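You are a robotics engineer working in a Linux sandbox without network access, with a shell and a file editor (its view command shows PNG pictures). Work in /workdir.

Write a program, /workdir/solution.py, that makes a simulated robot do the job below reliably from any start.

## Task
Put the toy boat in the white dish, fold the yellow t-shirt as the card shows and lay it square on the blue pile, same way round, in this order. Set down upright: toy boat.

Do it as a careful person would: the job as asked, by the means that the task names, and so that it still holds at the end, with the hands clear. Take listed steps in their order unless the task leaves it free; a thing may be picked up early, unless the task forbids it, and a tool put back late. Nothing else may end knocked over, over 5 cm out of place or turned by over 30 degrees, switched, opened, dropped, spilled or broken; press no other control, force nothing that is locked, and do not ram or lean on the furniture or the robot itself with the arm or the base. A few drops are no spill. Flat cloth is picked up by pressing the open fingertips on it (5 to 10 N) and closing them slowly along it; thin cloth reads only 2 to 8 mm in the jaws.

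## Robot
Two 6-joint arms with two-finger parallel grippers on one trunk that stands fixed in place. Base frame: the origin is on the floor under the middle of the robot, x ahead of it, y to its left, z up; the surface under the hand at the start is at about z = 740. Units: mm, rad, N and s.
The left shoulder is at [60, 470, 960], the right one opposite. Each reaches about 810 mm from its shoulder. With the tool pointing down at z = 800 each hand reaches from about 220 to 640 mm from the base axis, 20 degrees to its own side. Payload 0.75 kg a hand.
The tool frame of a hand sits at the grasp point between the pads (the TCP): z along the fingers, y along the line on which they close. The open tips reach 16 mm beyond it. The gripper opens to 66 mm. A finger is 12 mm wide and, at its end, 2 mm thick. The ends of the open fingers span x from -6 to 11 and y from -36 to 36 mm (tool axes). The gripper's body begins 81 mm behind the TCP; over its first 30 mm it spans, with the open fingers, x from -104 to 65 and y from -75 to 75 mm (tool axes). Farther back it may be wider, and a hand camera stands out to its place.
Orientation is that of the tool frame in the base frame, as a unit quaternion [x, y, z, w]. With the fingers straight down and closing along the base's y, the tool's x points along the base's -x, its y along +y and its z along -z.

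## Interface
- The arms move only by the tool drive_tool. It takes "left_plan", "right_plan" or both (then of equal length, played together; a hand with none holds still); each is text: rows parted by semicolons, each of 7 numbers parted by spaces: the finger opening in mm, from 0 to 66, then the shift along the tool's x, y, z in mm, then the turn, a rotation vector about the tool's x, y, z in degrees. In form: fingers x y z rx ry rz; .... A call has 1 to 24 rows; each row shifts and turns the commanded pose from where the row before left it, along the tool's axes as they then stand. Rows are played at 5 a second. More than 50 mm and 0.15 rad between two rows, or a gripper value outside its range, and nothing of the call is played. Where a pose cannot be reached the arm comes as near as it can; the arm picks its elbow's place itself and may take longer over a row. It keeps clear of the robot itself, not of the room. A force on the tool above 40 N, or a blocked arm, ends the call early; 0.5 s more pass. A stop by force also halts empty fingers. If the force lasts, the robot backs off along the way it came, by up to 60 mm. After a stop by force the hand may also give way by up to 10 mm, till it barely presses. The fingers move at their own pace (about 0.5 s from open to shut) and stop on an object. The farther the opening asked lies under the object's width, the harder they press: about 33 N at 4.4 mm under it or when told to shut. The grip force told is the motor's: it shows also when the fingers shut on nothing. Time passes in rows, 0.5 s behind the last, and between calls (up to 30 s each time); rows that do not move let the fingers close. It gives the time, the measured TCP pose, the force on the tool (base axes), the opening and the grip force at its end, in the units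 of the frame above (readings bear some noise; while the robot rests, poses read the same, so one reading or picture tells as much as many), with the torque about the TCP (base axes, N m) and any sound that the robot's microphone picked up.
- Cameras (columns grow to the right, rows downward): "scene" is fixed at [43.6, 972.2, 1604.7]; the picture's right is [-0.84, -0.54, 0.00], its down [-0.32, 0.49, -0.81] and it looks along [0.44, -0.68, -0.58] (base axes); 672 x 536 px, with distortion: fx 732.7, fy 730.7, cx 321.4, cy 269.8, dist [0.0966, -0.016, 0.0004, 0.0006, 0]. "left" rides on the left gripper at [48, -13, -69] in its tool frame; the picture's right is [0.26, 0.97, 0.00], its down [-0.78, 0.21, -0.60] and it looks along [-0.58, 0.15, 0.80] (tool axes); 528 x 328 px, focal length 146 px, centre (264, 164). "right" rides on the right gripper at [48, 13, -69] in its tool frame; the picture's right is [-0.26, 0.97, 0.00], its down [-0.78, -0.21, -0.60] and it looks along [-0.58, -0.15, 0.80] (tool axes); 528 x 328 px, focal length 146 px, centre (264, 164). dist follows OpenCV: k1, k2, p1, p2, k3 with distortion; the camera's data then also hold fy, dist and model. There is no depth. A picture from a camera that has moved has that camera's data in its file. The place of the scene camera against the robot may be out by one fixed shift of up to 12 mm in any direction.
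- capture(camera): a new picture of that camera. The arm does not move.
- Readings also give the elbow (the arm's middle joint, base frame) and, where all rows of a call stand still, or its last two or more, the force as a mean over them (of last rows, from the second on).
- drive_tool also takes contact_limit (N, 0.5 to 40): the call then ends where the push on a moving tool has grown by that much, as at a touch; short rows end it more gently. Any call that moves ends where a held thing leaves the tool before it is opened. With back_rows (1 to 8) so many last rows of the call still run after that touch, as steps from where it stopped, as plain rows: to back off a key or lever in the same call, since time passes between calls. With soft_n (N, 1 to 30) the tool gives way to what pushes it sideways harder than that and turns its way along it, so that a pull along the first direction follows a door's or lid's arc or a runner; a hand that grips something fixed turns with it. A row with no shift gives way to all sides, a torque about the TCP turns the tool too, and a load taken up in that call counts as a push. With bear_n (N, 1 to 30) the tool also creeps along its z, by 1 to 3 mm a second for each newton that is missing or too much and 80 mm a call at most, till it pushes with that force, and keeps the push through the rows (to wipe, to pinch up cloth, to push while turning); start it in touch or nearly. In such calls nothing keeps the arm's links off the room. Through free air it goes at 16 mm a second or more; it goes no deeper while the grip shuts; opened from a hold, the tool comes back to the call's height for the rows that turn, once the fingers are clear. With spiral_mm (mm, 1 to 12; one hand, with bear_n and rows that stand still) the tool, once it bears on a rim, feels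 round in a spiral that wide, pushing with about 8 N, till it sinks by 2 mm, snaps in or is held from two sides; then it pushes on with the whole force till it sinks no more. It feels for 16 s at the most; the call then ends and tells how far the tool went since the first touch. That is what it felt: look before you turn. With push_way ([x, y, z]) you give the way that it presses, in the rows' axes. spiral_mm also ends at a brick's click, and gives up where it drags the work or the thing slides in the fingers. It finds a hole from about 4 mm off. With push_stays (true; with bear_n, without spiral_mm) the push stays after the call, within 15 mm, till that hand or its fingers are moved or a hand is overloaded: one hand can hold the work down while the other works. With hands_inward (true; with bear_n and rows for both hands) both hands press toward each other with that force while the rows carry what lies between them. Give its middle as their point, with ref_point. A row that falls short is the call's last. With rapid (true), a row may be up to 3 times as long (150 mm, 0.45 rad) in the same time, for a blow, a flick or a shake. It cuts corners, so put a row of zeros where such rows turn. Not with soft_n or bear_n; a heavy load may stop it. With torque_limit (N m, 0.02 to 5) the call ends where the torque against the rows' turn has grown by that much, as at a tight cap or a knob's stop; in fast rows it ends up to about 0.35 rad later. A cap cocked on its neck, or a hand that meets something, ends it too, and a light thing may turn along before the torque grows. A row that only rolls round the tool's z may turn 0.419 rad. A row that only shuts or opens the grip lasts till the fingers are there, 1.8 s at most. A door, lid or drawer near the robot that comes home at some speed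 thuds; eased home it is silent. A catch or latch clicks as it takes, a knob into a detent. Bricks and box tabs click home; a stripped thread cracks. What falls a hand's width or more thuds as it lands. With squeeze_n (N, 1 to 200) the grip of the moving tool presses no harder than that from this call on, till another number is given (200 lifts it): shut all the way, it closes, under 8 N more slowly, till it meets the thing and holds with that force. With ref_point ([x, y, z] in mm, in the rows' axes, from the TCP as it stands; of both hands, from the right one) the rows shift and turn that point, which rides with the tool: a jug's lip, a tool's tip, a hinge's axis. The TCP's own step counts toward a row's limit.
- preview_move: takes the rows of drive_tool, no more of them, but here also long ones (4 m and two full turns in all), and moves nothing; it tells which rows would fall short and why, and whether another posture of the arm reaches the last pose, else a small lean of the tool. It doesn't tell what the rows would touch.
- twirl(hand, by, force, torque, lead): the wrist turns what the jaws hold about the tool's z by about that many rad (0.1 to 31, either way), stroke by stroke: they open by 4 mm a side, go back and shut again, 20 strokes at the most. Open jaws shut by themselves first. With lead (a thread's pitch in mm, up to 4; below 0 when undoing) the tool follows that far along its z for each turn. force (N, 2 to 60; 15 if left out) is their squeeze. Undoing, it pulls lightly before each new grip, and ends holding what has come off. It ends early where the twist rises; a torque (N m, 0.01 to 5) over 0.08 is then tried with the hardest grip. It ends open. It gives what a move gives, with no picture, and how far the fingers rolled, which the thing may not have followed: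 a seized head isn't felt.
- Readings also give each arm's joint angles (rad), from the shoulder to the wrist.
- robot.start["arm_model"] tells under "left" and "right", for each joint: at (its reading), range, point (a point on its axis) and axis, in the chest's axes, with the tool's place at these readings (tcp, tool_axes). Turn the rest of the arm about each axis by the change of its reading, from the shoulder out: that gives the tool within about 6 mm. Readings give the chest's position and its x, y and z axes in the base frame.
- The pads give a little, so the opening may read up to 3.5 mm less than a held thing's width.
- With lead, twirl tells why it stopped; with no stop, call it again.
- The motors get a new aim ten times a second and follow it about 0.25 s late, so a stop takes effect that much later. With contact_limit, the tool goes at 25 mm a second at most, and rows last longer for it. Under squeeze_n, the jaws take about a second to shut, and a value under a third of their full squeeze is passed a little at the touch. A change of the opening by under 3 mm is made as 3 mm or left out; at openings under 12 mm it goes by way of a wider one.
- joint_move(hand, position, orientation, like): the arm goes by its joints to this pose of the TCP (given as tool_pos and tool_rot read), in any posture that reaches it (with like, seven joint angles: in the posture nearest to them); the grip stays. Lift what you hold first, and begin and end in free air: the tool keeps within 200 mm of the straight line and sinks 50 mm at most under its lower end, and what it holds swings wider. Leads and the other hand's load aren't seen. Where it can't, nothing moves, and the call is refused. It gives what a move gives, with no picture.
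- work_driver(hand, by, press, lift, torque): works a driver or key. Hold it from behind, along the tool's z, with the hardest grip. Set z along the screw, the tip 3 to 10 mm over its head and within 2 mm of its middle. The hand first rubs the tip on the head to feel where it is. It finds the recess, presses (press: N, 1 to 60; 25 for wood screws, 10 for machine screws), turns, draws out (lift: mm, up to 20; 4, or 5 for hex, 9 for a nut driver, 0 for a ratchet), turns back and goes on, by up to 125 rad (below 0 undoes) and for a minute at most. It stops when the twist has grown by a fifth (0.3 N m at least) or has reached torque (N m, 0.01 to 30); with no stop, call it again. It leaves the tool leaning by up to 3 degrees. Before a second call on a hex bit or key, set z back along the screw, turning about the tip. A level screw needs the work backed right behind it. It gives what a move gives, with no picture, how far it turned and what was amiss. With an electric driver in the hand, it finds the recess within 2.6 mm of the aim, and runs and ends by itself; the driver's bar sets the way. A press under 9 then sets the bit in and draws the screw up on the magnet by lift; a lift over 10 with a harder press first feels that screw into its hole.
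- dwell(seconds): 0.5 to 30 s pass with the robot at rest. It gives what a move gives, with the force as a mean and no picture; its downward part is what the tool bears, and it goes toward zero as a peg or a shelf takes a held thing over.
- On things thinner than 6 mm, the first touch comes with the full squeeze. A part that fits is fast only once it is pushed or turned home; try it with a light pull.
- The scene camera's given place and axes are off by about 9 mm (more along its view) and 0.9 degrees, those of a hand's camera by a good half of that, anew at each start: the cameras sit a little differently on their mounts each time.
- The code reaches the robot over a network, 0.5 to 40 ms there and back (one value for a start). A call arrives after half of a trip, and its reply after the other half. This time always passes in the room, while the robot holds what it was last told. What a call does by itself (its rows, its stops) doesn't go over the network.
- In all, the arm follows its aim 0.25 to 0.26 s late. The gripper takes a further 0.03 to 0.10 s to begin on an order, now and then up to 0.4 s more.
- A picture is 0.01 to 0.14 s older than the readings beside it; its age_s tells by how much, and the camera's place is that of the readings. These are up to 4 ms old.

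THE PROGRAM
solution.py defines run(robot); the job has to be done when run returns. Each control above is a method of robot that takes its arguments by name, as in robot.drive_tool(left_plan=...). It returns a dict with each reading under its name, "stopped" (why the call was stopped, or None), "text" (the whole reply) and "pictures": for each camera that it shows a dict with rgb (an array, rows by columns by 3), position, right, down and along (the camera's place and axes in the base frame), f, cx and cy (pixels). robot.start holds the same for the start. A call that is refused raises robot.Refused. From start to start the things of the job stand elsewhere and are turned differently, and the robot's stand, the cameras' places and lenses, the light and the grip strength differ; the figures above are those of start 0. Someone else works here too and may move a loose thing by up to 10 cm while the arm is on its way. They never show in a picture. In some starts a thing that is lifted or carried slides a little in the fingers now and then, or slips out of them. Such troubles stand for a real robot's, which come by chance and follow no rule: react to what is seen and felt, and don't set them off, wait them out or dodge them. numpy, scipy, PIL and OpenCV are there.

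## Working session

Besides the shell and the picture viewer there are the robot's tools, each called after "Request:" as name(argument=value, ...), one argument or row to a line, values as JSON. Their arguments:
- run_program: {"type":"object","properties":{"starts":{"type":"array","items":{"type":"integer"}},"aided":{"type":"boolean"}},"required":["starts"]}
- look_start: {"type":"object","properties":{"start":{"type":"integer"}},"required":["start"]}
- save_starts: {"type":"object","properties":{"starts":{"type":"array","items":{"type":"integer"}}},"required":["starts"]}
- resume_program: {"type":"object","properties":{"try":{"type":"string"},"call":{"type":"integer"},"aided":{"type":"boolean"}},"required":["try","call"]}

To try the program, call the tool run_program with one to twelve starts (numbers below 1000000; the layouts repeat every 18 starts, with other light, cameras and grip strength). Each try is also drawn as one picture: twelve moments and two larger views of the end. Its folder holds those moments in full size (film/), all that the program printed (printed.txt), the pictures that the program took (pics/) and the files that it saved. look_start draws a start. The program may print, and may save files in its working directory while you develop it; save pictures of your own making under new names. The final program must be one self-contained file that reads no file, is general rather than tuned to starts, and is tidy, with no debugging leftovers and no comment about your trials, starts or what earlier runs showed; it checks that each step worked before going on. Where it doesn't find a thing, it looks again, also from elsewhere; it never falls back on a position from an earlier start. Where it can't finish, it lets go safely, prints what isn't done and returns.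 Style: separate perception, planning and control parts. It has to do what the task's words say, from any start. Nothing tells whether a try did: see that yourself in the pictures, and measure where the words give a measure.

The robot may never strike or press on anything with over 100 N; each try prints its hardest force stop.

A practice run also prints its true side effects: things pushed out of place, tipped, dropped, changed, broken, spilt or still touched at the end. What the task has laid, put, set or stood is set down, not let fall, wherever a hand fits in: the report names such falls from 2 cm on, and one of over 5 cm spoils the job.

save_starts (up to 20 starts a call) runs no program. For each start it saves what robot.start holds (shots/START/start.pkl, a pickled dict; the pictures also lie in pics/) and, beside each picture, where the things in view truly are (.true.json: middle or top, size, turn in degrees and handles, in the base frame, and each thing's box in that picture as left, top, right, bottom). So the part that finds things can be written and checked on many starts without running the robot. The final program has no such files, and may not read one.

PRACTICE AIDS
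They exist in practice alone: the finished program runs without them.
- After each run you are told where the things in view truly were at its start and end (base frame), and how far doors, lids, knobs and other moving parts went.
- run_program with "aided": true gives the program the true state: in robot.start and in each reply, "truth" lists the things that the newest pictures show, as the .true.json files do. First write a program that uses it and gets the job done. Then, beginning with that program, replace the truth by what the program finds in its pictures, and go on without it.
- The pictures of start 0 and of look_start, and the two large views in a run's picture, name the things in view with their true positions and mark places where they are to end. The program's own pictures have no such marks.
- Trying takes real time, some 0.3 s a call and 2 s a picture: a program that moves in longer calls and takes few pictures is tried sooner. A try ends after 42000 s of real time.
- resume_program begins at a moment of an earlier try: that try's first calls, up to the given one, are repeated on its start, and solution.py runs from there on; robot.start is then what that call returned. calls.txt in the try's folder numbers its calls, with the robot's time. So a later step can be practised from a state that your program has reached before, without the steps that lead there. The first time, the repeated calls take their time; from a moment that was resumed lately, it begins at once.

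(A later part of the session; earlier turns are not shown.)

View /tmp/m.png

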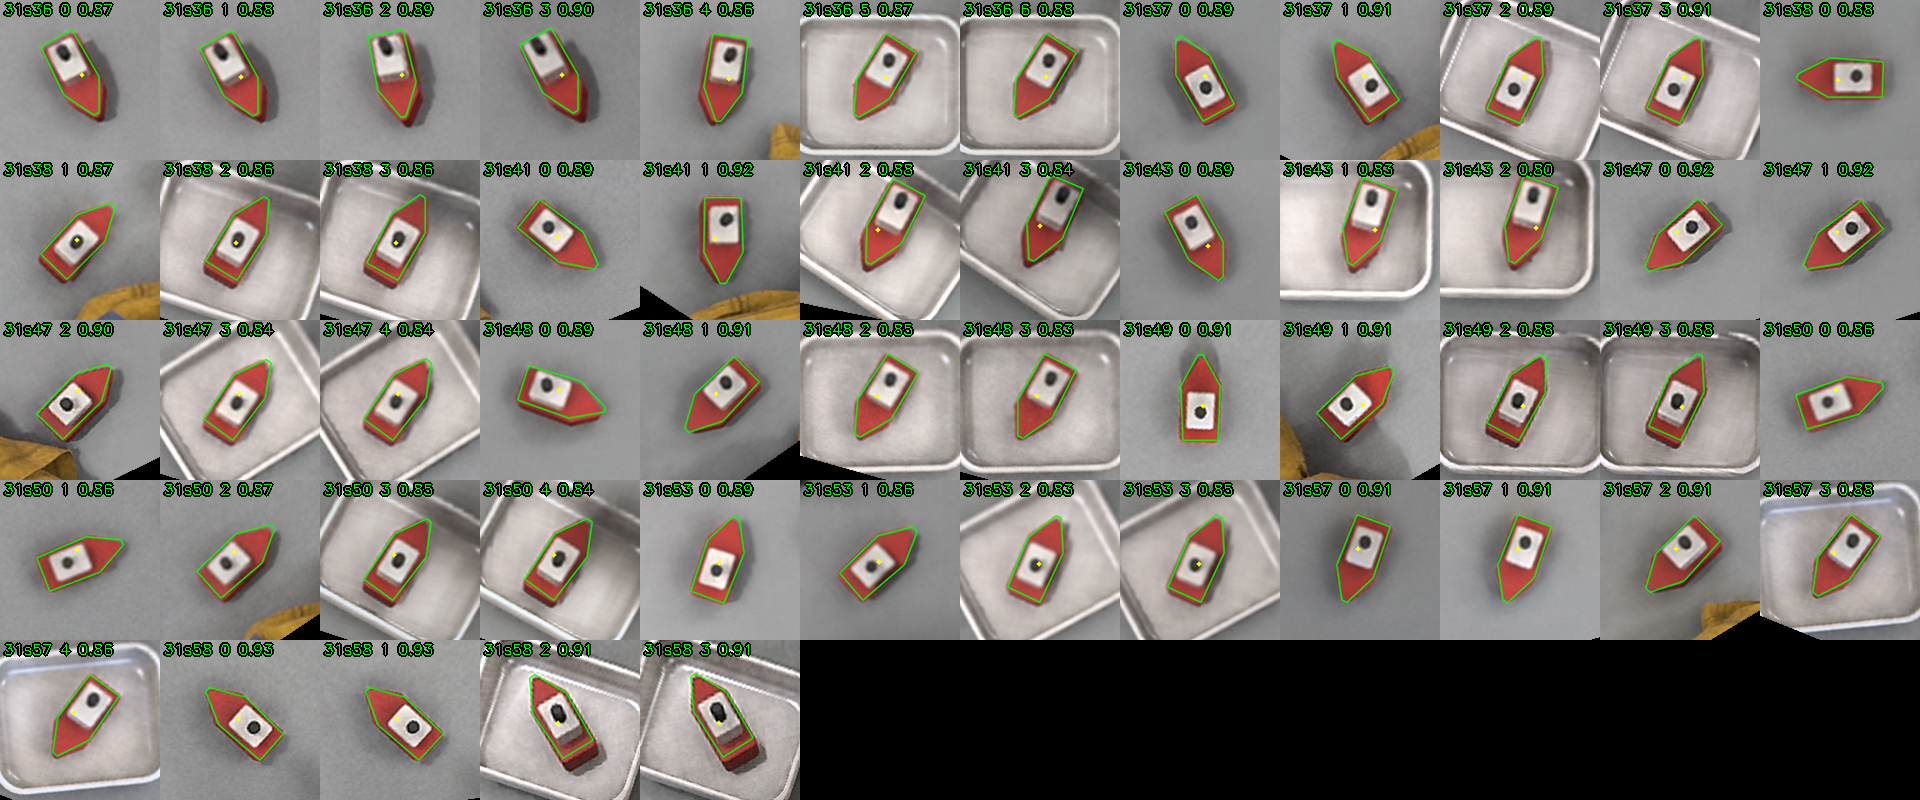

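```bash
cd /workdir/dev; wc -l src/*.py; cat src/p00_head.py src/p10_kin.py src/p20_control.py
```

```text
    34 src/p00_head.py
   226 src/p10_kin.py
   155 src/p20_control.py
   118 src/p30_calib.py
   119 src/p40_see.py
   213 src/p45_find.py
   207 src/p47_shirt.py
   227 src/p50_plan.py
   248 src/p55_clothplan.py
   212 src/p60_job.py
   156 src/p70_cloth.py
   133 src/p75_spread.py
   121 src/p80_fold.py
   175 src/p85_stack.py
  2344 total
"""Put the toy boat in the dish, then fold the yellow t-shirt and lay it on the blue pile.

Parts: geometry and kinematics, control, perception, planning, and the job's steps.
Lengths are in mm, angles in rad, positions in the robot's base frame.
"""
import itertools
from collections import namedtuple

import cv2
import numpy as np
from scipy import ndimage
from scipy.optimize import least_squares
from scipy.spatial import cKDTree
from scipy.spatial.transform import Rotation

class DBG: pass  #DBG
HANDS = ("left", "right")
TABLE_Z = 740.0
PILE_TOP = TABLE_Z + 42
UP = np.array([0.0, 0.0, 1.0])


class Trouble(Exception):
    """A step of the job could not be done."""


class Mishap(Trouble):
    """Something did not go as a step expected; things have to be looked at afresh."""


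class OutOfReach(Mishap):
    """A planned move leads where an arm cannot go."""


# ======================================================================================
# Geometry and kinematics
# ======================================================================================

SHOULDER = {"left": np.array([60.0, 470.0, 960.0]), "right": np.array([60.0, -470.0, 960.0])}
MIRROR = {"left": -1.0, "right": 1.0}
UPPER_ARM = np.array([60.0, 0.0, 300.0])
UPPER_ARM_LOWEST = 1.385
FOREARM = 300.0
WRIST_TO_TCP, WRIST_SPAN = 199.7, 590.0
TCP_TO_TIP, TIP_TO_BODY = 16.0, 97.0
TRUNK_FACE, TRUNK_TOP = 170.0, 865.0
JOINT_LOW = np.array([-3.05, -1.81, 0.2, -3.05, -1.83, -3.05])
JOINT_HIGH = np.array([3.05, 1.22, 3.10, 3.05, 2.19, 3.05])

Pose = namedtuple("Pose", "p R")


def other(hand):
    return "left" if hand == "right" else "right"


def norm(v):
    return np.linalg.norm(v, axis=-1)


def unit(v):
    v = np.asarray(v, float)
    return v / np.maximum(norm(v), 1e-9)[..., None]


def wrap(angle):
    return (angle + np.pi) % (2 * np.pi) - np.pi


def heading(v):
    return np.arctan2(v[1], v[0])


def direction(angle):
    return np.array([np.cos(angle), np.sin(angle)])


def left_of(v):
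    return np.array([-v[1], v[0]])


def at_height(xy, z):
    xy = np.asarray(xy, float)[..., :2]
    return np.concatenate([xy, np.full(xy.shape[:-1] + (1,), z)], axis=-1)


def rot_y(angle):
    c, s = np.cos(angle), np.sin(angle)
    return np.array([[c, 0, s], [0, 1, 0], [-s, 0, c]])


def rot_z(angle):
    c, s = np.cos(angle), np.sin(angle)
    return np.array([[c, -s, 0], [s, c, 0], [0, 0, 1]])


def turned(points, angle):
    return np.asarray(points, float) @ rot_z(angle)[:2, :2].T


def from_rotvec(vector):
    return Rotation.from_rotvec(vector).as_matrix()


def to_rotvec(matrix):
    return Rotation.from_matrix(matrix).as_rotvec()


def moved(pose, shift):
    return Pose(pose.p + shift, pose.R)


def blend(a, b, t):
    return Pose(a.p + (b.p - a.p) * t, a.R @ from_rotvec(to_rotvec(a.R.T @ b.R) * t))


def tool_axes(yaw, lean=0.0, toward=None):
    """Fingers down and closing across `yaw`, then leaned to point toward an azimuth."""
    toward = yaw if toward is None else toward
    axis = np.array([np.sin(toward), -np.cos(toward), 0.0])
    return from_rotvec(axis * lean) @ rot_z(yaw) @ np.diag([-1.0, 1.0, -1.0])


def tip_pose(tip, axes):
    """The tool pose that has the middle between the fingertips at `tip`."""
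    return Pose(np.asarray(tip, float) - axes[:, 2] * TCP_TO_TIP, axes)


def tip_of(pose):
    return pose.p + pose.R[:, 2] * TCP_TO_TIP


def forward(hand, q):
    sign = MIRROR[hand]
    upper = rot_z(sign * q[0]) @ rot_y(q[1])
    fore = upper @ rot_y(q[2])
    axes = fore @ rot_z(sign * q[3]) @ rot_y(q[4]) @ rot_z(sign * q[5])
    wrist = SHOULDER[hand] + upper @ UPPER_ARM + fore[:, 2] * FOREARM
    return Pose(wrist + axes[:, 2] * WRIST_TO_TCP, axes)


def inverse(hand, pose):
    """Joint angles with the elbow up and the wrist bent down; None when out of reach."""
    sign, upper = MIRROR[hand], norm(UPPER_ARM)
    crank = np.arctan2(UPPER_ARM[0], UPPER_ARM[2])
    wrist = pose.p - pose.R[:, 2] * WRIST_TO_TCP - SHOULDER[hand]
    span = norm(wrist)
    if not 60 < span < upper + FOREARM:
        return None
    swing = heading(wrist)
    rise = np.arccos((upper ** 2 + span ** 2 - FOREARM ** 2) / (2 * upper * span))
    shoulder = np.arctan2(norm(wrist[:2]), wrist[2]) - rise - crank
    elbow = np.arccos((span ** 2 - upper ** 2 - FOREARM ** 2) / (2 * upper * FOREARM)) + crank
    rest = (rot_z(swing) @ rot_y(shoulder + elbow)).T @ pose.R
    return np.array([sign * swing, shoulder, elbow, sign * np.arctan2(rest[1, 2], rest[0, 2]),
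                     np.arccos(np.clip(rest[2, 2], -1, 1)), sign * np.arctan2(rest[2, 1], -rest[2, 0])])


def within_span(hand, pose):
    """Whether shoulder and elbow bring the wrist to this pose with a margin."""
    wrist = pose.p - pose.R[:, 2] * WRIST_TO_TCP - SHOULDER[hand]
    lowest_elbow = np.array([np.sin(UPPER_ARM_LOWEST), np.cos(UPPER_ARM_LOWEST)]) * norm(UPPER_ARM)
    in_plane = np.array([norm(wrist[:2]), wrist[2]])
    return 60 < norm(wrist) < WRIST_SPAN and (in_plane[1] > lowest_elbow[1] or norm(in_plane - lowest_elbow) < FOREARM)


def clear_of_trunk(pose):
    """Whether the gripper stays off the robot's trunk, a low slab behind the table's edge."""
    tip = tip_of(pose)
    body = tip - pose.R[:, 2] * TIP_TO_BODY
    return tip[2] > TRUNK_TOP or (tip[0] > 205 and body[0] > 268 - 0.3 * (tip[2] - TABLE_Z))


def reachable(hand, pose):
    """Whether the arm takes this pose inside its limits and away from singular postures."""
    if not (within_span(hand, pose) and clear_of_trunk(pose)):
        return False
    q = inverse(hand, pose)
    return bool(np.all(q > JOINT_LOW + 0.1) and np.all(q < JOINT_HIGH - 0.02)
                and 0.2 < q[4] < 2.07 and abs(q[3]) < 1.9 and abs(q[5]) < 2.9)


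def points_in(boxes):
    return np.array([point for box in boxes for point in itertools.product(*np.linspace(*box, 4).T)])


# Corners of boxes in the tool's axes: round the gripper's body, its fingers, their tips, its camera and the wrist.
GRIPPER_BOXES = np.array([[[-104, -75, -135], [65, 75, -81]], [[-15, -50, -81], [15, 50, -20]],
                          [[-8, -30, -20], [11, 30, 16]], [[28, -34, -95], [62, 34, -60]],
                          [[-50, -50, -250], [50, 50, -135]]], float)
GRIPPER_POINTS = points_in(GRIPPER_BOXES)
# More closely, the body is a cross of the fingers' rail and a bracket.
BODY_POINTS = points_in([[[-40, -75, -135], [40, 75, -81]], [[-104, -34, -135], [65, 34, -81]], *GRIPPER_BOXES[3:]])


def body_points(pose):
    """Points all over the gripper behind its fingers."""
    return pose.p + BODY_POINTS @ pose.R.T


def hand_gap(a, b):
    """About how much room is left between two grippers at these poses."""
    def gap(one, two):
        points = (one.p + GRIPPER_POINTS @ one.R.T - two.p) @ two.R
        beyond = np.maximum(GRIPPER_BOXES[:, 0] - points[:, None], points[:, None] - GRIPPER_BOXES[:, 1])
        return (norm(np.maximum(beyond, 0)) + np.minimum(beyond.max(axis=-1), 0)).min()

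    return 200.0 if norm(a.p - b.p) > 520 else min(gap(a, b), gap(b, a))


def azimuth(hand, point):
    return heading(np.asarray(point)[:2] - SHOULDER[hand][:2])


def nearest_hand(point):
    return min(HANDS, key=lambda hand: norm(point[:2] - SHOULDER[hand][:2]))


def leaned(pose, angle, toward):
    """The pose turned about its fingertips, so that it points more toward an azimuth."""
    return tip_pose(tip_of(pose), from_rotvec(np.array([np.sin(toward), -np.cos(toward), 0.0]) * angle) @ pose.R)


def yaw_of(axes):
    """The tool's yaw, once its lean is taken out."""
    upright = from_rotvec(unit(np.cross(axes[:, 2], -UP)) * np.arccos(np.clip(-axes[2, 2], -1, 1))) @ axes
    return heading(-upright[:, 0])


def made_reachable(hand, pose):
    """The pose with as little lean added or taken away as lets the arm reach it; None if none does."""
    if reachable(hand, pose):
        return pose
    tip = tip_of(pose)
    for share in (0.0, 0.5, 1.0):
        start = tip_pose(tip, blend(pose, Pose(tip, tool_axes(yaw_of(pose.R))), share).R)
        straight_wrist = within_span(hand, start) and inverse(hand, start)[4] < 1.2
        for sign, angle in itertools.product((-1, 1) if straight_wrist else (1, -1), np.arange(0.0, 1.7, 0.02)):
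            trial = leaned(start, sign * angle, azimuth(hand, tip))
            for _ in range(20):
                trial = trial if clear_of_trunk(trial) else leaned(trial, 0.04, np.pi)
            if reachable(hand, trial):
                return trial
    return None


def kept_apart(poses, movable, gap):
    """Both hands' poses, the movable ones turned about their fingertips until the gap is kept; or None."""
    poses = dict(poses)
    turns = [from_rotvec(0.05 * unit(axis)) for axis in itertools.product((-1, 0, 1), (-1, 0, 1), (0,)) if any(axis)]
    for _ in range(25):
        if hand_gap(*poses.values()) >= gap:
            return poses
        for hand in movable:
            trials = [tip_pose(tip_of(poses[hand]), turn @ poses[hand].R) for turn in turns + [rot_z(0.1), rot_z(-0.1)]]
            trials = [trial for trial in trials if reachable(hand, trial) and body_points(trial)[:, 2].min() > TABLE_Z + 8]
            poses[hand] = max(trials, key=lambda trial: hand_gap(trial, poses[other(hand)]), default=poses[hand])
    return None


# ======================================================================================
# Control
# ======================================================================================

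OPEN, SHUT = 66.0, 0.0
ROWS_PER_CALL = 24
ROW_SHIFT, ROW_TURN = 46.0, 0.135
HAND_GAP = 14.0

Leg = namedtuple("Leg", "poses grips step rows", defaults=({}, {}, 44.0, 1))


class Arms:
    """Moves both hands to true poses.

    The robot takes steps relative to its last command, so that command is tracked here.
    `offset` holds the calibrated errors of the joint readings, `push` what is added to
    the commanded joints to overcome their friction. After a stop a hand is `adrift`: its
    command is known only roughly until it is anchored again.
    """

    def __init__(self, robot):
        self.robot = robot
        self.offset = {hand: np.zeros(6) for hand in HANDS}
        self.push = {hand: np.zeros(6) for hand in HANDS}
        self.grip = {hand: OPEN for hand in HANDS}
        self.read, self.opening, self.force = {}, {}, {}
        self.adrift = set(HANDS)
        self._note(robot.start)
        self.command = dict(self.read)
        self.goal = dict(self.read)

    def _note(self, reply):
        self.time = reply["time_s"]
        for hand in HANDS:
            axes = Rotation.from_quat(reply[hand + "_tool_rot"]).as_matrix()
            self.read[hand] = Pose(np.array(reply[hand + "_tool_pos"], float), axes)
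            self.opening[hand] = reply[hand + "_opening"]
            self.force[hand] = np.array(reply[hand + "_wrist_force"], float)

    def _shifted(self, hand, pose, change):
        q = inverse(hand, pose)
        return pose if q is None else forward(hand, q + change)

    def pose(self, hand):
        """Where the tool truly is."""
        return self._shifted(hand, self.read[hand], self.offset[hand])

    def tip(self, hand):
        return tip_of(self.pose(hand))

    def set_offsets(self, offset):
        self.offset = offset
        self.goal = {hand: self._shifted(hand, self.command[hand], offset[hand] - self.push[hand])
                     for hand in HANDS}

    def _row(self, hand, pose, grip):
        last = self.command[hand]
        aim = self._shifted(hand, pose, self.push[hand] - self.offset[hand])
        shift = np.round(last.R.T @ (aim.p - last.p), 2)
        turn = np.round(np.degrees(to_rotvec(last.R.T @ aim.R)), 3)
        self.command[hand] = Pose(last.p + last.R @ shift, last.R @ from_rotvec(np.radians(turn)))
        return "%.1f %.2f %.2f %.2f %.3f %.3f %.3f" % (grip, *shift, *turn)

    @staticmethod
    def _count_rows(starts, ends, step, turn):
        return int(np.ceil(max([max(norm(ends[h].p - starts[h].p) / step,
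                                    norm(to_rotvec(starts[h].R.T @ ends[h].R)) / turn) for h in ends] + [1])))

    def _feasible(self, poses, others):
        """The poses, leaned as far as the arms' reach and the other hand demand."""
        fixed = {hand: made_reachable(hand, pose) for hand, pose in poses.items()}
        if any(pose is None for pose in fixed.values()):
            print('UNREACHABLE', {h: (tip_of(p), p.R[:, 2]) for h, p in poses.items() if fixed[h] is None})  #DBG
            raise OutOfReach("a move would leave the arms' reach")
        fixed = kept_apart({**others, **fixed}, poses, min(hand_gap(*others.values()), HAND_GAP))
        if fixed is None:
            print('HANDS MEET', {h: tip_of(p) for h, p in poses.items()})  #DBG
            raise OutOfReach("a move would make the hands meet")
        return {hand: fixed[hand] for hand in poses}

    def _interpolate(self, legs, rapid):
        """One (poses, grips) pair for each row; every pose is one that the arm can reach."""
        rows, poses, grips = [], dict(self.goal), dict(self.grip)
        most_shift, most_turn = np.array([ROW_SHIFT, ROW_TURN]) * (3 if rapid else 1)
        for leg in legs:
            starts, ends, grips = dict(poses), self._feasible(leg.poses, poses), {**grips, **leg.grips}
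            count = max(leg.rows, self._count_rows(starts, ends, leg.step, 0.9 * most_turn))
            for t in np.arange(1, count + 1) / count:
                stop = self._feasible({hand: blend(starts[hand], ends[hand], t) for hand in ends}, poses)
                pieces = self._count_rows(poses, stop, most_shift, most_turn)
                rows += [({**poses, **{hand: blend(poses[hand], stop[hand], part) for hand in stop}}, grips)
                         for part in np.arange(1, pieces + 1) / pieces]
                poses = rows[-1][0]
        return rows

    def move(self, *legs, **options):
        """Plays the legs one after the other; False if the robot stopped or fell short on the way."""
        hands = [h for h in HANDS if any(h in leg.poses or h in leg.grips for leg in legs)]
        if any(leg.step > ROW_SHIFT for leg in legs):
            options["rapid"] = True
        rows = self._interpolate(legs, "rapid" in options)
        for first in range(0, len(rows), ROWS_PER_CALL):
            part = rows[first:first + ROWS_PER_CALL]
            plans = {hand + "_plan": ";".join(self._row(hand, poses[hand], grips[hand]) for poses, grips in part)
                     for hand in hands}
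            reply = self.robot.drive_tool(**plans, **options)
            self._note(reply)
            self.goal, self.grip = part[-1]
            if reply["stopped"] or "out of reach" in reply["text"]:
                print('TEXT', reply["text"][reply["text"].find('chest axes') + 60:][:400].replace('\n', ' / '))  #DBG
                for hand in hands:
                    self._restart_from_reading(hand)
                return False
        return True

    def _restart_from_reading(self, hand):
        self.adrift.add(hand)
        self.command[hand] = self.read[hand]
        self.goal[hand] = self.pose(hand)
        self.push[hand] = np.zeros(6)

    def book_creep(self, hand):
        """Takes the level way that a pressing move has crept into the tracked command."""
        crept = at_height(self.tip(hand) - tip_of(self.goal[hand]), 0)
        self.goal[hand], self.command[hand] = moved(self.goal[hand], crept), moved(self.command[hand], crept)
        self.adrift.add(hand)

    def go(self, poses, step=44.0):
        """A straight move that ends at rest."""
        return self.move(Leg(poses, step=step), Leg())

    def anchor(self, hand, pose):
        """A move in free air to an absolute pose, which makes the tracked command exact."""
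        aim = self._shifted(hand, pose, -self.offset[hand])
        self._note(self.robot.joint_move(hand=hand, position=aim.p.tolist(),
                                         orientation=Rotation.from_matrix(aim.R).as_quat().tolist()))
        self.command[hand], self.goal[hand], self.push[hand] = aim, pose, np.zeros(6)
        self.adrift.discard(hand)

    def settle(self, hands, tolerance=2.0, tries=3):
        """Works off what friction leaves between the goal and the true fingertips."""
        for _ in range(tries):
            off = [h for h in hands if norm(self.tip(h) - tip_of(self.goal[h])) > tolerance]
            if not off:
                return
            for hand in off:
                error = inverse(hand, self.goal[hand]) - inverse(hand, self.pose(hand))
                self.push[hand] = np.clip(self.push[hand] + error, -0.035, 0.035)
            self.move(Leg({hand: self.goal[hand] for hand in off}))

    def capture(self, hand):
        return Shot(hand, self.robot.capture(camera=hand)["pictures"][hand], self.read[hand], self.opening[hand])
```

```bash
cd /workdir/dev; cat src/p50_plan.py src/p55_clothplan.py
```

```text
# ======================================================================================
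# Planning: poses of the hands
# ======================================================================================

CAMERA_MOUNT = np.array([48.0, 0.0, -69.0])
DISH_FLOOR, DISH_RIM, BOAT_TOP, HEAP_HEIGHT = 5.0, 22.0, 41.0, 85.0


def least_lean(hand, pose_at, most=1.65):
    """The first of the poses pose_at(lean) that the arm reaches, or None."""
    for lean in np.arange(0.0, most, 0.02):
        pose = pose_at(lean)
        if within_span(hand, pose):
            return pose if reachable(hand, pose) else None
    return None


def headroom(pose, room):
    """How far the gripper's body stays above the table, the pile, the dish with the boat, and the leaning card."""
    points = body_points(pose)
    card_face = TABLE_Z + 3 * (room.card.local(points)[:, 0] + room.card.size[0] / 2)
    in_dish = room.dish.distance(points)
    floor = np.select([room.card.distance(points) < 0, room.pile.distance(points) < 8, in_dish < -15, in_dish < 8],
                      [card_face, PILE_TOP, TABLE_Z + BOAT_TOP, TABLE_Z + DISH_RIM], TABLE_Z)
    return (points[:, 2] - floor).min()


def finger_room(pose, room):
    """How far open fingertips on the table stay from the dish and the pile."""
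    tips = tip_of(pose) + np.outer([-25, 0, 25], pose.R[:, 1])
    return min(thing.distance(tips).min() for thing in (room.dish, room.pile)) - 9 if tips[1, 2] < PILE_TOP - 10 else np.inf


def pinch_choices(room, hand, grasp, z):
    """(cost, pose) with both fingertips level; cheap ones are upright and close along the wanted direction."""
    tip, toward, closing = at_height(grasp.point, z), azimuth(hand, grasp.point), grasp.inward
    yaws, leans = np.meshgrid(closing + np.radians(np.arange(0, 360, 15)), np.arange(-0.6, 0.95, 0.06))
    askew = np.abs(wrap(yaws - toward))
    cost = 0.6 * wrap(2 * (yaws + np.pi / 2 - closing)) ** 2 / 4 + leans ** 2 + 0.01 * askew
    if grasp.facing is not None:
        cost[np.abs(wrap(yaws - grasp.facing)) > 1.2] = np.inf
    setback = np.moveaxis(direction(yaws) * np.sin(leans), 0, -1) * (WRIST_TO_TCP + TCP_TO_TIP)
    cost[(norm(tip[:2] - SHOULDER[hand][:2] - setback) > WRIST_SPAN) | (askew > 2.1)] = np.inf
    choices = []
    for k in np.flatnonzero(np.isfinite(cost)):
        pose = tip_pose(tip, tool_axes(yaws.flat[k], leans.flat[k]))
        clear = min(headroom(pose, room), finger_room(pose, room)) if reachable(hand, pose) else 0.0
        if clear > 2:
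            choices.append((cost.flat[k] + 0.05 * max(16 - clear, 0), pose))
    return sorted(choices, key=lambda choice: choice[0])


def pinch_poses(room, grasps, z, holding={}):
    """Poses for one or two hands that pinch, clear of each other and of a hand that is holding; or None."""
    choices = {hand: pinch_choices(room, hand, grasp, z) for hand, grasp in grasps.items()}
    if len(grasps) + len(holding) > 1:
        choices = {hand: own[:40] + own[40::4] for hand, own in choices.items()}
    choices.update({hand: [(0.0, pose)] for hand, pose in holding.items()})
    for choice in sorted(itertools.product(*choices.values()), key=lambda pair: sum(c[0] for c in pair)):
        poses = [pose for _, pose in choice]
        if len(poses) == 1 or hand_gap(*poses) > 16:
            return dict(zip(grasps, poses))
    return None


def eased(room, hand, grasp, way):
    """The grasp, moved a little in a direction if that gives the hand a much better pose."""
    best, best_cost = grasp, np.inf
    for by in range(0, 49, 12):
        trial = grasp._replace(point=grasp.point + direction(way) * by)
        if 0.015 * by < best_cost:
            cost = 0.015 * by + min((cost for cost, _ in pinch_choices(room, hand, trial, TABLE_Z)[2:]), default=np.inf)
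            best, best_cost = (trial, cost) if cost < best_cost else (best, best_cost)
    return best


def off_the_things(room, grasp):
    """The grasp moved into the cloth as far as it takes for the fingers to miss the pile and the dish."""
    for inset in np.arange(0.0, 61.0, 5.0):
        point = inside(grasp, inset).point
        if room.pile.distance(point) > 36 and room.dish.distance(point) > 24 and point[0] > 212:
            return inside(grasp, inset)
    return None


def inside(grasp, inset, turn=0.0):
    return grasp._replace(point=grasp.point + direction(grasp.inward) * inset, inward=grasp.inward + turn)


def view_pose(hand, target, distance, yaw=None):
    """Has the hand's camera look at a point, from as steeply above as it can."""
    toward = azimuth(hand, target)

    def pose_at(lean):
        axes = tool_axes(toward if yaw is None else yaw, lean, toward)
        sight = axes @ unit([-0.07, 0.0, 1.0])
        return Pose(np.asarray(target, float) - sight * distance - axes @ CAMERA_MOUNT, axes)

    pose = least_lean(hand, pose_at, 1.2) or made_reachable(hand, pose_at(0.3))
    if pose is None:
        raise OutOfReach("a place can't be looked at")
    return pose


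# ======================================================================================
# Planning: the boat
# ======================================================================================

NUDGE = 36.0
FOLDING_GROUND = [(200, -100), (450, 90), (570, 10), (650, -120), (680, -280), (400, -480), (200, -400)]

Berth = namedtuple("Berth", "centre z yaw cost")
Carry = namedtuple("Carry", "hand take stand")


def boat_grip(hand, tip, yaw, pitch):
    """A pose that closes across a hull lying along `yaw`, rolled only as far as the reach demands."""
    side = yaw + np.copysign(np.pi / 2, wrap(azimuth(hand, tip) - yaw))
    roll_axis = np.array([np.sin(side), -np.cos(side), 0.0])
    return least_lean(hand, lambda roll: tip_pose(tip + UP * 20 * np.sin(roll),
                                                  from_rotvec(roll_axis * roll) @ tool_axes(yaw, pitch)), 0.6)


def plan_boat_carry(hand, boat, berths):
    """Poses to take the boat and to stand it in one of the berths, with the jaws as level as can be."""
    hold = np.array([-0.1 * boat.size[0], 0.0])
    best, best_cost = None, np.inf
    for flip, pitch in itertools.product((0, np.pi), np.arange(0.0, 0.8, 0.1)):
        take = boat_grip(hand, at_height(boat.world(hold), TABLE_Z + 5), boat.yaw + flip, pitch)
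        if take is None or abs(wrap(boat.yaw + flip - azimuth(hand, boat.centre))) > 2.0:
            continue
        for berth, nod in itertools.product(berths, (0.0, -0.15, 0.15, -0.3, 0.3)):
            cost = take.R[2, 1] ** 2 + 0.1 * pitch ** 2 + nod ** 2 + berth.cost
            if cost < best_cost:
                tip = at_height(berth.centre + turned(hold, berth.yaw - flip), berth.z + 5 + 20 * abs(nod))
                stand = boat_grip(hand, tip, berth.yaw, pitch + nod)
                if stand is not None and cost + stand.R[2, 1] ** 2 < best_cost:
                    best, best_cost = Carry(hand, take, stand), cost + stand.R[2, 1] ** 2
    return best


def plan_boat(room, shirt, boat):
    """Straight into the dish if one hand can do that well, else first to where the other takes over."""
    nearest = nearest_hand(room.dish.centre)
    direct = plan_boat_carry(nearest, boat, dish_berths(nearest, room.dish))
    if direct is not None and abs(direct.take.R[2, 1]) < 0.2:
        return direct
    return plan_boat_carry(other(nearest), boat, handover_berths(other(nearest), room, shirt, boat)) or direct


def dish_berths(hand, dish):
    return [Berth(dish.centre, TABLE_Z + DISH_FLOOR, azimuth(hand, dish.centre) + off, 0.02 * abs(off))
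            for off in (0, -0.3, 0.3, -0.6, 0.6)]


def handover_berths(hand, room, shirt, boat):
    """Free spots on the table where the other hand can take the boat over and go on to the dish."""
    taker, spots = other(hand), ROOM.xy[::5, ::5].reshape(-1, 2)
    heap = ROOM.depth(shirt)
    free = np.minimum.reduce([room.dish.distance(spots), room.pile.distance(spots), -ROOM.sample(heap, spots),
                              room.card.distance(spots) - 40, ROOM.sample(ROOM.depth(ROOM.fill(room.table)), spots)])
    reach = np.maximum(*(norm(spots - SHOULDER[h][:2]) for h in HANDS))
    over_heap = (ROOM.sample(heap, np.linspace(spots, room.dish.centre, 8)) > 0).mean(axis=0)
    way = norm(spots - boat.centre) + norm(spots - room.dish.centre)
    cost = (np.maximum(reach - 600, 0) + 6 * np.maximum(45 - free, 0) + 0.5 * way + 400 * over_heap) / 1000
    berths = []
    for index in np.argsort(cost)[:12]:
        spot = spots[index]
        lean = max(norm(spot - SHOULDER[taker][:2]) - 560, 0) / 220
        for yaw in np.radians(np.arange(-45, 46, 15)):
            roll = lean * np.sin(yaw - azimuth(taker, spot))
            berths.append(Berth(spot, TABLE_Z, yaw, cost[index] + roll ** 2))
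    return berths


def plan_dish_nudge(room, shirt, boat):
    """How shut fingers slide a dish that is in the way of the folding a little aside: (hand, first, last); or None.

    They draw it by its far wall from inside, or else push the middle of a side.
    """
    ground, table, heap = (ROOM.depth(mask) for mask in (ROOM.fill(FOLDING_GROUND), ROOM.fill(room.table), shirt))

    def clearance(dish):
        return -ROOM.sample(ground, along_sides(dish, 0)).max()

    def free(points):
        return min(*(thing.distance(points).min() for thing in (room.pile, room.card, boat)),
                   ROOM.sample(table, points).min() - 10, 10 - ROOM.sample(heap, points).max())

    dish, hand = room.dish, nearest_hand(room.dish.centre)
    best, best_score = None, clearance(dish) + 10 if clearance(dish) < 50 else np.inf
    for spoke, wall in itertools.product(np.mgrid[-1:2, -1:2].reshape(2, -1).T * (DISH_SIZE / 2 - DISH_CORNER), (1, -1)):
        way = turned(unit(spoke), dish.yaw)
        place, touch = dish._replace(centre=dish.centre + way * NUDGE), wall * (norm(spoke) + DISH_CORNER - 2) - 7
        tips = at_height(dish.centre + np.outer([touch - 20, touch + NUDGE], way), TABLE_Z + 12)
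        poses = [least_lean(hand, lambda lean: tip_pose(tip, tool_axes(azimuth(hand, tip), lean)), 0.75) for tip in tips]
        if (None in poses or wall < 0 and spoke.all() or free(tips) < 20 or norm(place.centre - SHOULDER[hand][:2]) > 730
                or free(along_sides(place, 0)) < min(free(along_sides(dish, 0)), 12)):
            continue
        if clearance(place) + wall > best_score:
            best, best_score = (hand, *poses), clearance(place) + wall
    return best


def obstacle_heights(room, shirt):
    """How high a carried boat has to be over each cell of the ROOM grid."""
    heights = np.zeros(ROOM.shape)
    for near, height in ((room.dish.distance(ROOM.xy) < 55, DISH_RIM),
                         (room.pile.distance(ROOM.xy) < 55, PILE_TOP - TABLE_Z + 8),
                         (ROOM.depth(shirt) > -35, HEAP_HEIGHT)):
        heights[near] = np.maximum(heights[near], height)
    return heights


def low_route(start, end, heights):
    """Points from start to end, as (x, y, lift), that go round high things rather than over them."""
    best, best_cost = None, np.inf
    share = np.linspace(0, 1, int(norm(end - start) / 30) + 3)
    for bulge in np.arange(-120, 121, 15):
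        points = start + np.outer(share, end - start) + np.outer(np.sin(np.pi * share), left_of(unit(end - start))) * bulge
        lift = ndimage.maximum_filter1d(ROOM.sample(heights, points), 3) + 16
        cost = lift.sum() + abs(bulge)
        if cost < best_cost:
            best, best_cost = np.column_stack([points, lift]), cost
    return best


# ======================================================================================
# Planning: where the shirt is laid
# ======================================================================================

PINCH_REACH = 720.0
EDGE_INSET = 12.0
FOLD_AT = 229.0
PULL = 105.0
HEAP_AREA, OPEN_AREA = 45000.0, 86000.0
ROUNDED_EDGE = np.array([5.0, 12.0])
NEAT_EDGE, NEAT_OVERHANG, NEAT_TURN = 25.0, 15.0, 0.16
SHIRT_FOOTPRINT = traced([(0, 52), (45, 135), (110, 222), (190, 195), (180, 158), (430, 156), (430, -156),
                          (180, -158), (190, -195), (110, -222), (45, -135), (0, -52)], 30)
STRIP_FOOTPRINT = traced([(15, 55), (45, 85), (430, 90), (440, 0), (430, -158), (45, -135), (15, -55)], 30)
STRIP_REACHES = [("left", (420, 70), 672), ("right", (420, -70), 695), ("right", (385, -146), 705)]


def spare_reach(hand, tips):
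    """How much farther from its shoulder the hand could bring its fingertips; less so close to the trunk."""
    tips = np.asarray(tips)
    height = tips[..., 2] - TABLE_Z
    most = np.interp(height, [0, 50, 160, 260, 360, 460, 520], [722, 752, 778, 778, 768, 740, 718])
    cramped = np.maximum(270 - 0.3 * height - tips[..., 0], 0) * (tips[..., 2] < TRUNK_TOP)
    return most - 1.7 * cramped - norm(tips[..., :2] - SHOULDER[hand][:2])


def shift_into_reach(tips):
    """The same small shift added to all of {hand: point}, so that the hands get there."""
    shift = np.zeros(3)
    for _ in range(20):
        for hand, tip in tips.items():
            spare = spare_reach(hand, tip + shift)
            shift[:2] -= 0.5 * min(spare, 0) * unit(spare_reach(hand, tip + shift + np.eye(2, 3)) - spare)
            shift[0] += max(215 - (tip + shift)[0], 0) * (tip[2] < TRUNK_TOP + 20)
    return {hand: tip + shift for hand, tip in tips.items()}


def free_table(room):
    """For each cell of the ROOM grid, how far cloth lying there is from harm."""
    return np.minimum.reduce([room.pile.distance(ROOM.xy), room.dish.distance(ROOM.xy) - 12,
                              room.card.distance(ROOM.xy) - 10, ROOM.depth(ROOM.fill(room.table)) + 30,
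                              ROOM.xy[..., 0] - TRUNK_FACE])


def margins(room, origins, yaw, footprint, reaches):
    """For each origin, the room to spare round a footprint and in the (hand, point, distance) reaches."""
    spare = [ROOM.sample(free_table(room), origins[:, None] + turned(footprint, yaw), -100.0).min(axis=1)]
    spare += [most - norm(origins + turned(point, yaw) - SHOULDER[hand][:2]) for hand, point, most in reaches]
    return -10 * np.logaddexp.reduce(-np.array(spare) / 10)


def best_frame(room, grid, yaws, footprint, reaches):
    """Of the frames with an origin on the grid and one of the yaws (degrees), the one with most to spare, and how much."""
    origins, yaws = grid.xy.reshape(-1, 2), np.radians(yaws)
    spare = np.array([margins(room, origins, yaw, footprint, reaches) for yaw in yaws])
    best_yaw, best_origin = np.unravel_index(spare.argmax(), spare.shape)
    print('best_frame', origins[best_origin], np.degrees(yaws[best_yaw]), spare.max())  #DBG
    return Frame(origins[best_origin], yaws[best_yaw]), spare.max()


def plan_open_lay(room):
    """Where a shirt that hangs from two tips first touches the table; it is laid from there along -u."""
    footprint = traced([(-350, 250), (-290, 250), (-240, 175), (-90, 175), (-90, -175), (-240, -175),
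                        (-290, -250), (-350, -250)], 30)
    return best_frame(room, Grid((480, -340), (660, 0), 10), np.arange(-15, 31, 5), footprint,
                      [("left", (0, 200), 735), ("right", (0, -200), 735),
                       ("left", (-110, 150), 690), ("right", (-110, -150), 690)])[0]


def plan_hem_swap(room):
    """Where the hem is put down so that either hand reaches either corner; u points away from the body."""
    footprint = traced([(20, 170), (20, -170), (-250, -170), (-250, 170), (20, 170)], 30)
    return best_frame(room, Grid((340, -140), (460, 60), 10), np.arange(70, 101, 5), footprint,
                      [(hand, (0, v), PINCH_REACH) for hand in HANDS for v in (-150, 150)] + [("left", (-180, 150), 750)])[0]


def plan_sleeve_grasps(cloth, room, outward, luck):
    """The two tips of the cloth that are likeliest its sleeves: sharp, far apart and away from the hem.

    A heap's longest lobe is rather the collar. Laid down, a shirt has what hung lowest farthest `outward`:
    the hem if it lies open, a sleeve if it lies doubled. `luck` varies the choice.
    """
    tips, hem, area = cloth.tips(0.06), cloth.stitched_edge(), CLOTH.area(cloth.mask)
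    worth = np.array([400 * sharpness + luck() for _, _, sharpness in tips])
    points = np.array([tip for tip, _, _ in tips]).reshape(-1, 2)
    end = (cloth.points @ outward).max()
    broad = np.ptp(cloth.points[cloth.points @ outward > end - 60] @ left_of(outward)) > 165
    if len(tips) < 2:
        return None
    if area < HEAP_AREA:
        worth[np.argmax(norm(points - cloth.points.mean(axis=0)) + worth)] -= 120
    elif broad and (area > OPEN_AREA or np.sum(hem @ outward > end - 100) > 35):
        worth -= np.interp(end - points @ outward, [130, 220], [300, 0])
    else:
        worth[np.argmax(points @ outward + worth)] += 330

    def score(pair):
        left, right = points[list(pair)]
        return worth[list(pair)].sum() + norm(left - right) + 0.1 * (left - right)[1]

    for pair in sorted(itertools.permutations(range(len(tips)), 2), key=score, reverse=True):
        grasps = {hand: off_the_things(room, Grasp(points[k] + direction(tips[k][1]) * 16, tips[k][1]))
                  for hand, k in zip(HANDS, pair)}
        if None not in grasps.values() and takeable(room, grasps):
            return grasps
    return None


def plan_hem_grasps(cloth, room, frame, face_up):
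    """The hem's corners, each for the hand that has to hold it if the shirt is to be laid face down; or None."""
    corners = {}
    for hand in HANDS:
        side = MIRROR[hand] if face_up else -MIRROR[hand]
        outward = frame.yaw + side * np.pi / 4
        near = norm(cloth.points - frame.world((LENGTH, side * HALF_WIDTH))) < 110
        if not near.any():
            return None
        corners[hand] = Grasp(cloth.farthest(direction(outward), near, 24), outward + np.pi)
    grasps = {hand: off_the_things(room, corner) for hand, corner in corners.items()}
    wide = norm(corners["left"].point - corners["right"].point) > 1.6 * HALF_WIDTH
    return grasps if wide and None not in grasps.values() else None


def takeable(room, grasps):
    """Whether both hands can pinch at their grasps at once, without crossing."""
    apart = grasps["left"].point - grasps["right"].point
    return (all(norm(grasp.point - SHOULDER[hand][:2]) < PINCH_REACH for hand, grasp in grasps.items())
            and apart[1] > -80 and norm(apart) > 140 and pinch_poses(room, grasps, TABLE_Z) is not None)


def fold_line(u):
    """How far from the shirt's middle its sides are folded in. The hem's half is narrower, to stay hidden."""
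    return np.interp(u, [150, 420], [91, 78])


def folded_in(point, short):
    """Where a pinched point of the shirt's side has to be taken, with what the pinch and the bend use up."""
    u, v = point
    return np.array([u - 2, np.sign(v) * (fold_line(u) - 26 - 0.44 * (abs(v) - fold_line(u)) + short)])


def plan_strip(room, frame, sleeve):
    """Where to draw the shirt by its left side, so that both hands reach what the later folds need.

    A long pull is best, as it unrolls a right sleeve that lies tucked under.
    """
    shifts = Grid((-40, 0), (70, 150), 5).xy.reshape(-1, 2)
    best, best_score = frame, -np.inf
    for turn in np.radians(np.arange(-6, 11, 2)):
        pulls = shifts[(np.abs(shifts[:, 0]) <= 10 + 0.6 * shifts[:, 1]) & (shifts[:, 1] + turn * LENGTH >= 0)]
        origins, yaw = frame.world(pulls), frame.yaw + turn
        hem_down = spare_reach("left", at_height(origins + turned((40, 66), yaw), TABLE_Z + 44))
        off_dish = room.dish.distance(origins[:, None] + turned(SIDE_SEAM + (20, 0), yaw)).min(axis=1) - 8
        spares = [margins(room, origins, yaw, STRIP_FOOTPRINT, STRIP_REACHES), hem_down / 2, off_dish, (origins[:, 0] - 235) / 3]
        score = np.minimum(spares, 0).sum(axis=0) - np.abs(pulls - (0, PULL)) @ (0.05, 0.2) - 40 * abs(turn)
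        score[(origins + turned(sleeve, yaw))[:, 0] < min(212, frame.world(sleeve)[0] - 0.1)] = -np.inf
        if score.max() > best_score:
            best, best_score = Frame(origins[score.argmax()], yaw), score.max()
    print('strip', frame, frame.local(best.centre), round(np.degrees(best.yaw - frame.yaw)), round(best_score))  #DBG
    return best


def hem_path(frame, tip, yaw):
    """Points that take a pinched corner of the hem over toward the collar.

    Jaws that close across the strip leave a loop of slack, so such a hand stops earlier.
    """
    start, v = frame.local(tip)
    end = 2 * (FOLD_AT + 16 + 30 * np.cos(yaw - frame.yaw) ** 2) - start
    share, heights = np.array([0.04, 0.2, 0.45, 0.68, 0.88, 1.0]), np.array([30, 80, 112, 112, 76, 44])
    return np.column_stack([frame.world([(start + (end - start) * t, v) for t in share]), TABLE_Z + heights])


def plan_fold_grasps(cloth, package):
    """Where the hands take the package by its fold: near enough to the sides to catch the flaps as well."""
    local, grasps = package.local(cloth.points), {}
    for hand in HANDS:
        side = -MIRROR[hand]
        v = side * (np.percentile(side * local[np.abs(local[:, 0] - package.size[0] / 2 + 45) < 15, 1], 99) - 25)
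        u = local[np.abs(local[:, 1] - v) < 8, 0].max() - 19
        grasps[hand] = Grasp(package.world((u, v)), package.yaw + np.pi, package.yaw - side * np.pi / 2)
    return grasps


def laying_paths(frame, package, grasps):
    """For each hand, the (u, v, height) on the pile that lay the hanging package down taut, collar first."""
    grips = {hand: (frame.local(grasp.point)[0] - 3, package.local(grasp.point)[1] - 4 * MIRROR[hand])
             for hand, grasp in grasps.items()}
    collar = 39 + np.mean([length for length, _ in grips.values()]) / 2
    paths = {}
    for hand, (length, v) in grips.items():
        first, last = collar - 9, collar - length
        paths[hand] = np.array([(first + 6, v, length + 36), (first, v, length + 4), ((first + last) / 2, v, length / 2 + 12),
                                (last + 16, v, 44), (last, v, 20)])
    return paths


def over_pile(pile, points):
    return np.concatenate([pile.world(points[..., :2]), PILE_TOP + points[..., 2:]], axis=-1)


def plan_pile_place(pile, paths):
    """The pile, shifted to its right as far as it takes for both hands to follow their paths over it."""
    for aside in np.arange(0.0, 240.0, 4.0):
        place = pile._replace(centre=pile.world((0, -aside)))
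        if all(spare_reach(hand, over_pile(place, path)).min() >= 0 for hand, path in paths.items()):
            return place
    raise Trouble("the pile is out of reach")


def pushing_poses(pile, place):
    """First and last pose of two spread fingertips that push the pile sideways to a place, and square with it."""
    way = np.sign(pile.local(place.centre)[1])
    axes = tool_axes(place.yaw - np.pi / 2, -0.35 * way)
    touch = -way * (place.size[1] / 2 + 11)
    return [tip_pose(at_height(point, TABLE_Z + 13), axes)
            for point in (pile.world((4, touch - 26 * way)), place.world((4, touch + 4 * way)))]


def worst_flaw(cloth, neckline, pile):
    """What is least neat about a shirt on the pile: (its share of what the task allows, what it is)."""
    package = folded_box(cloth.mask, pile.yaw)
    target = Box(pile.world((3, 0)), pile.yaw, pile.size + ROUNDED_EDGE)
    edges = target.distance(along_sides(package, 0).mean(axis=0))
    sides = cloth.depth(target.world([(u, side * target.size[1] / 2) for u in range(-70, 61, 10) for side in (1, -1)]))
    front_up = neckline is not None and len(cloth.emblem) > 20 and package.local(cloth.emblem)[:, 0].mean() < 0
    off_middle = abs((neckline - package.centre) @ left_of(direction(pile.yaw))) if front_up else np.inf
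    flaws = [(np.abs(package.size - target.size).max() / NEAT_EDGE, "it is not the size of the others"),
             (np.abs(np.append(edges, sides)).max() / NEAT_EDGE, "its edges are not on the pile's"),
             (abs(package.yaw - pile.yaw) / NEAT_TURN, "it doesn't lie square on the pile"),
             (package.distance(cloth.points).max() / NEAT_OVERHANG, "something sticks out"),
             (off_middle / NEAT_EDGE, "its collar doesn't show in the middle")]
    print('  size', package.size - target.size, 'edges', edges, 'sides', sides.min(), sides.max(), 'neck', neckline is not None and package.local(neckline), np.array([f[0] * 100 for f in flaws]))  #DBG
    return max(flaws)


def plan_flat_lay(room):
    """The shirt's frame for folding: the hands must reach its hem, also once it has been drawn to the left."""
    def plan(pull):
        offset = pull * direction(1.3)
        return best_frame(room, Grid((200, -420), (330, -200), 6), np.arange(16, 44, 3),
                          np.vstack([SHIRT_FOOTPRINT, STRIP_FOOTPRINT + offset]),
                          [("left", (10, 146), 725), ("left", (415, 140), PINCH_REACH), ("right", (420, -146), PINCH_REACH)]
                          + [(hand, offset + point, most + 25) for hand, point, most in STRIP_REACHES])

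    return max(map(plan, (110, 80, 50)), key=lambda option: min(option[1], 5))[0]
```

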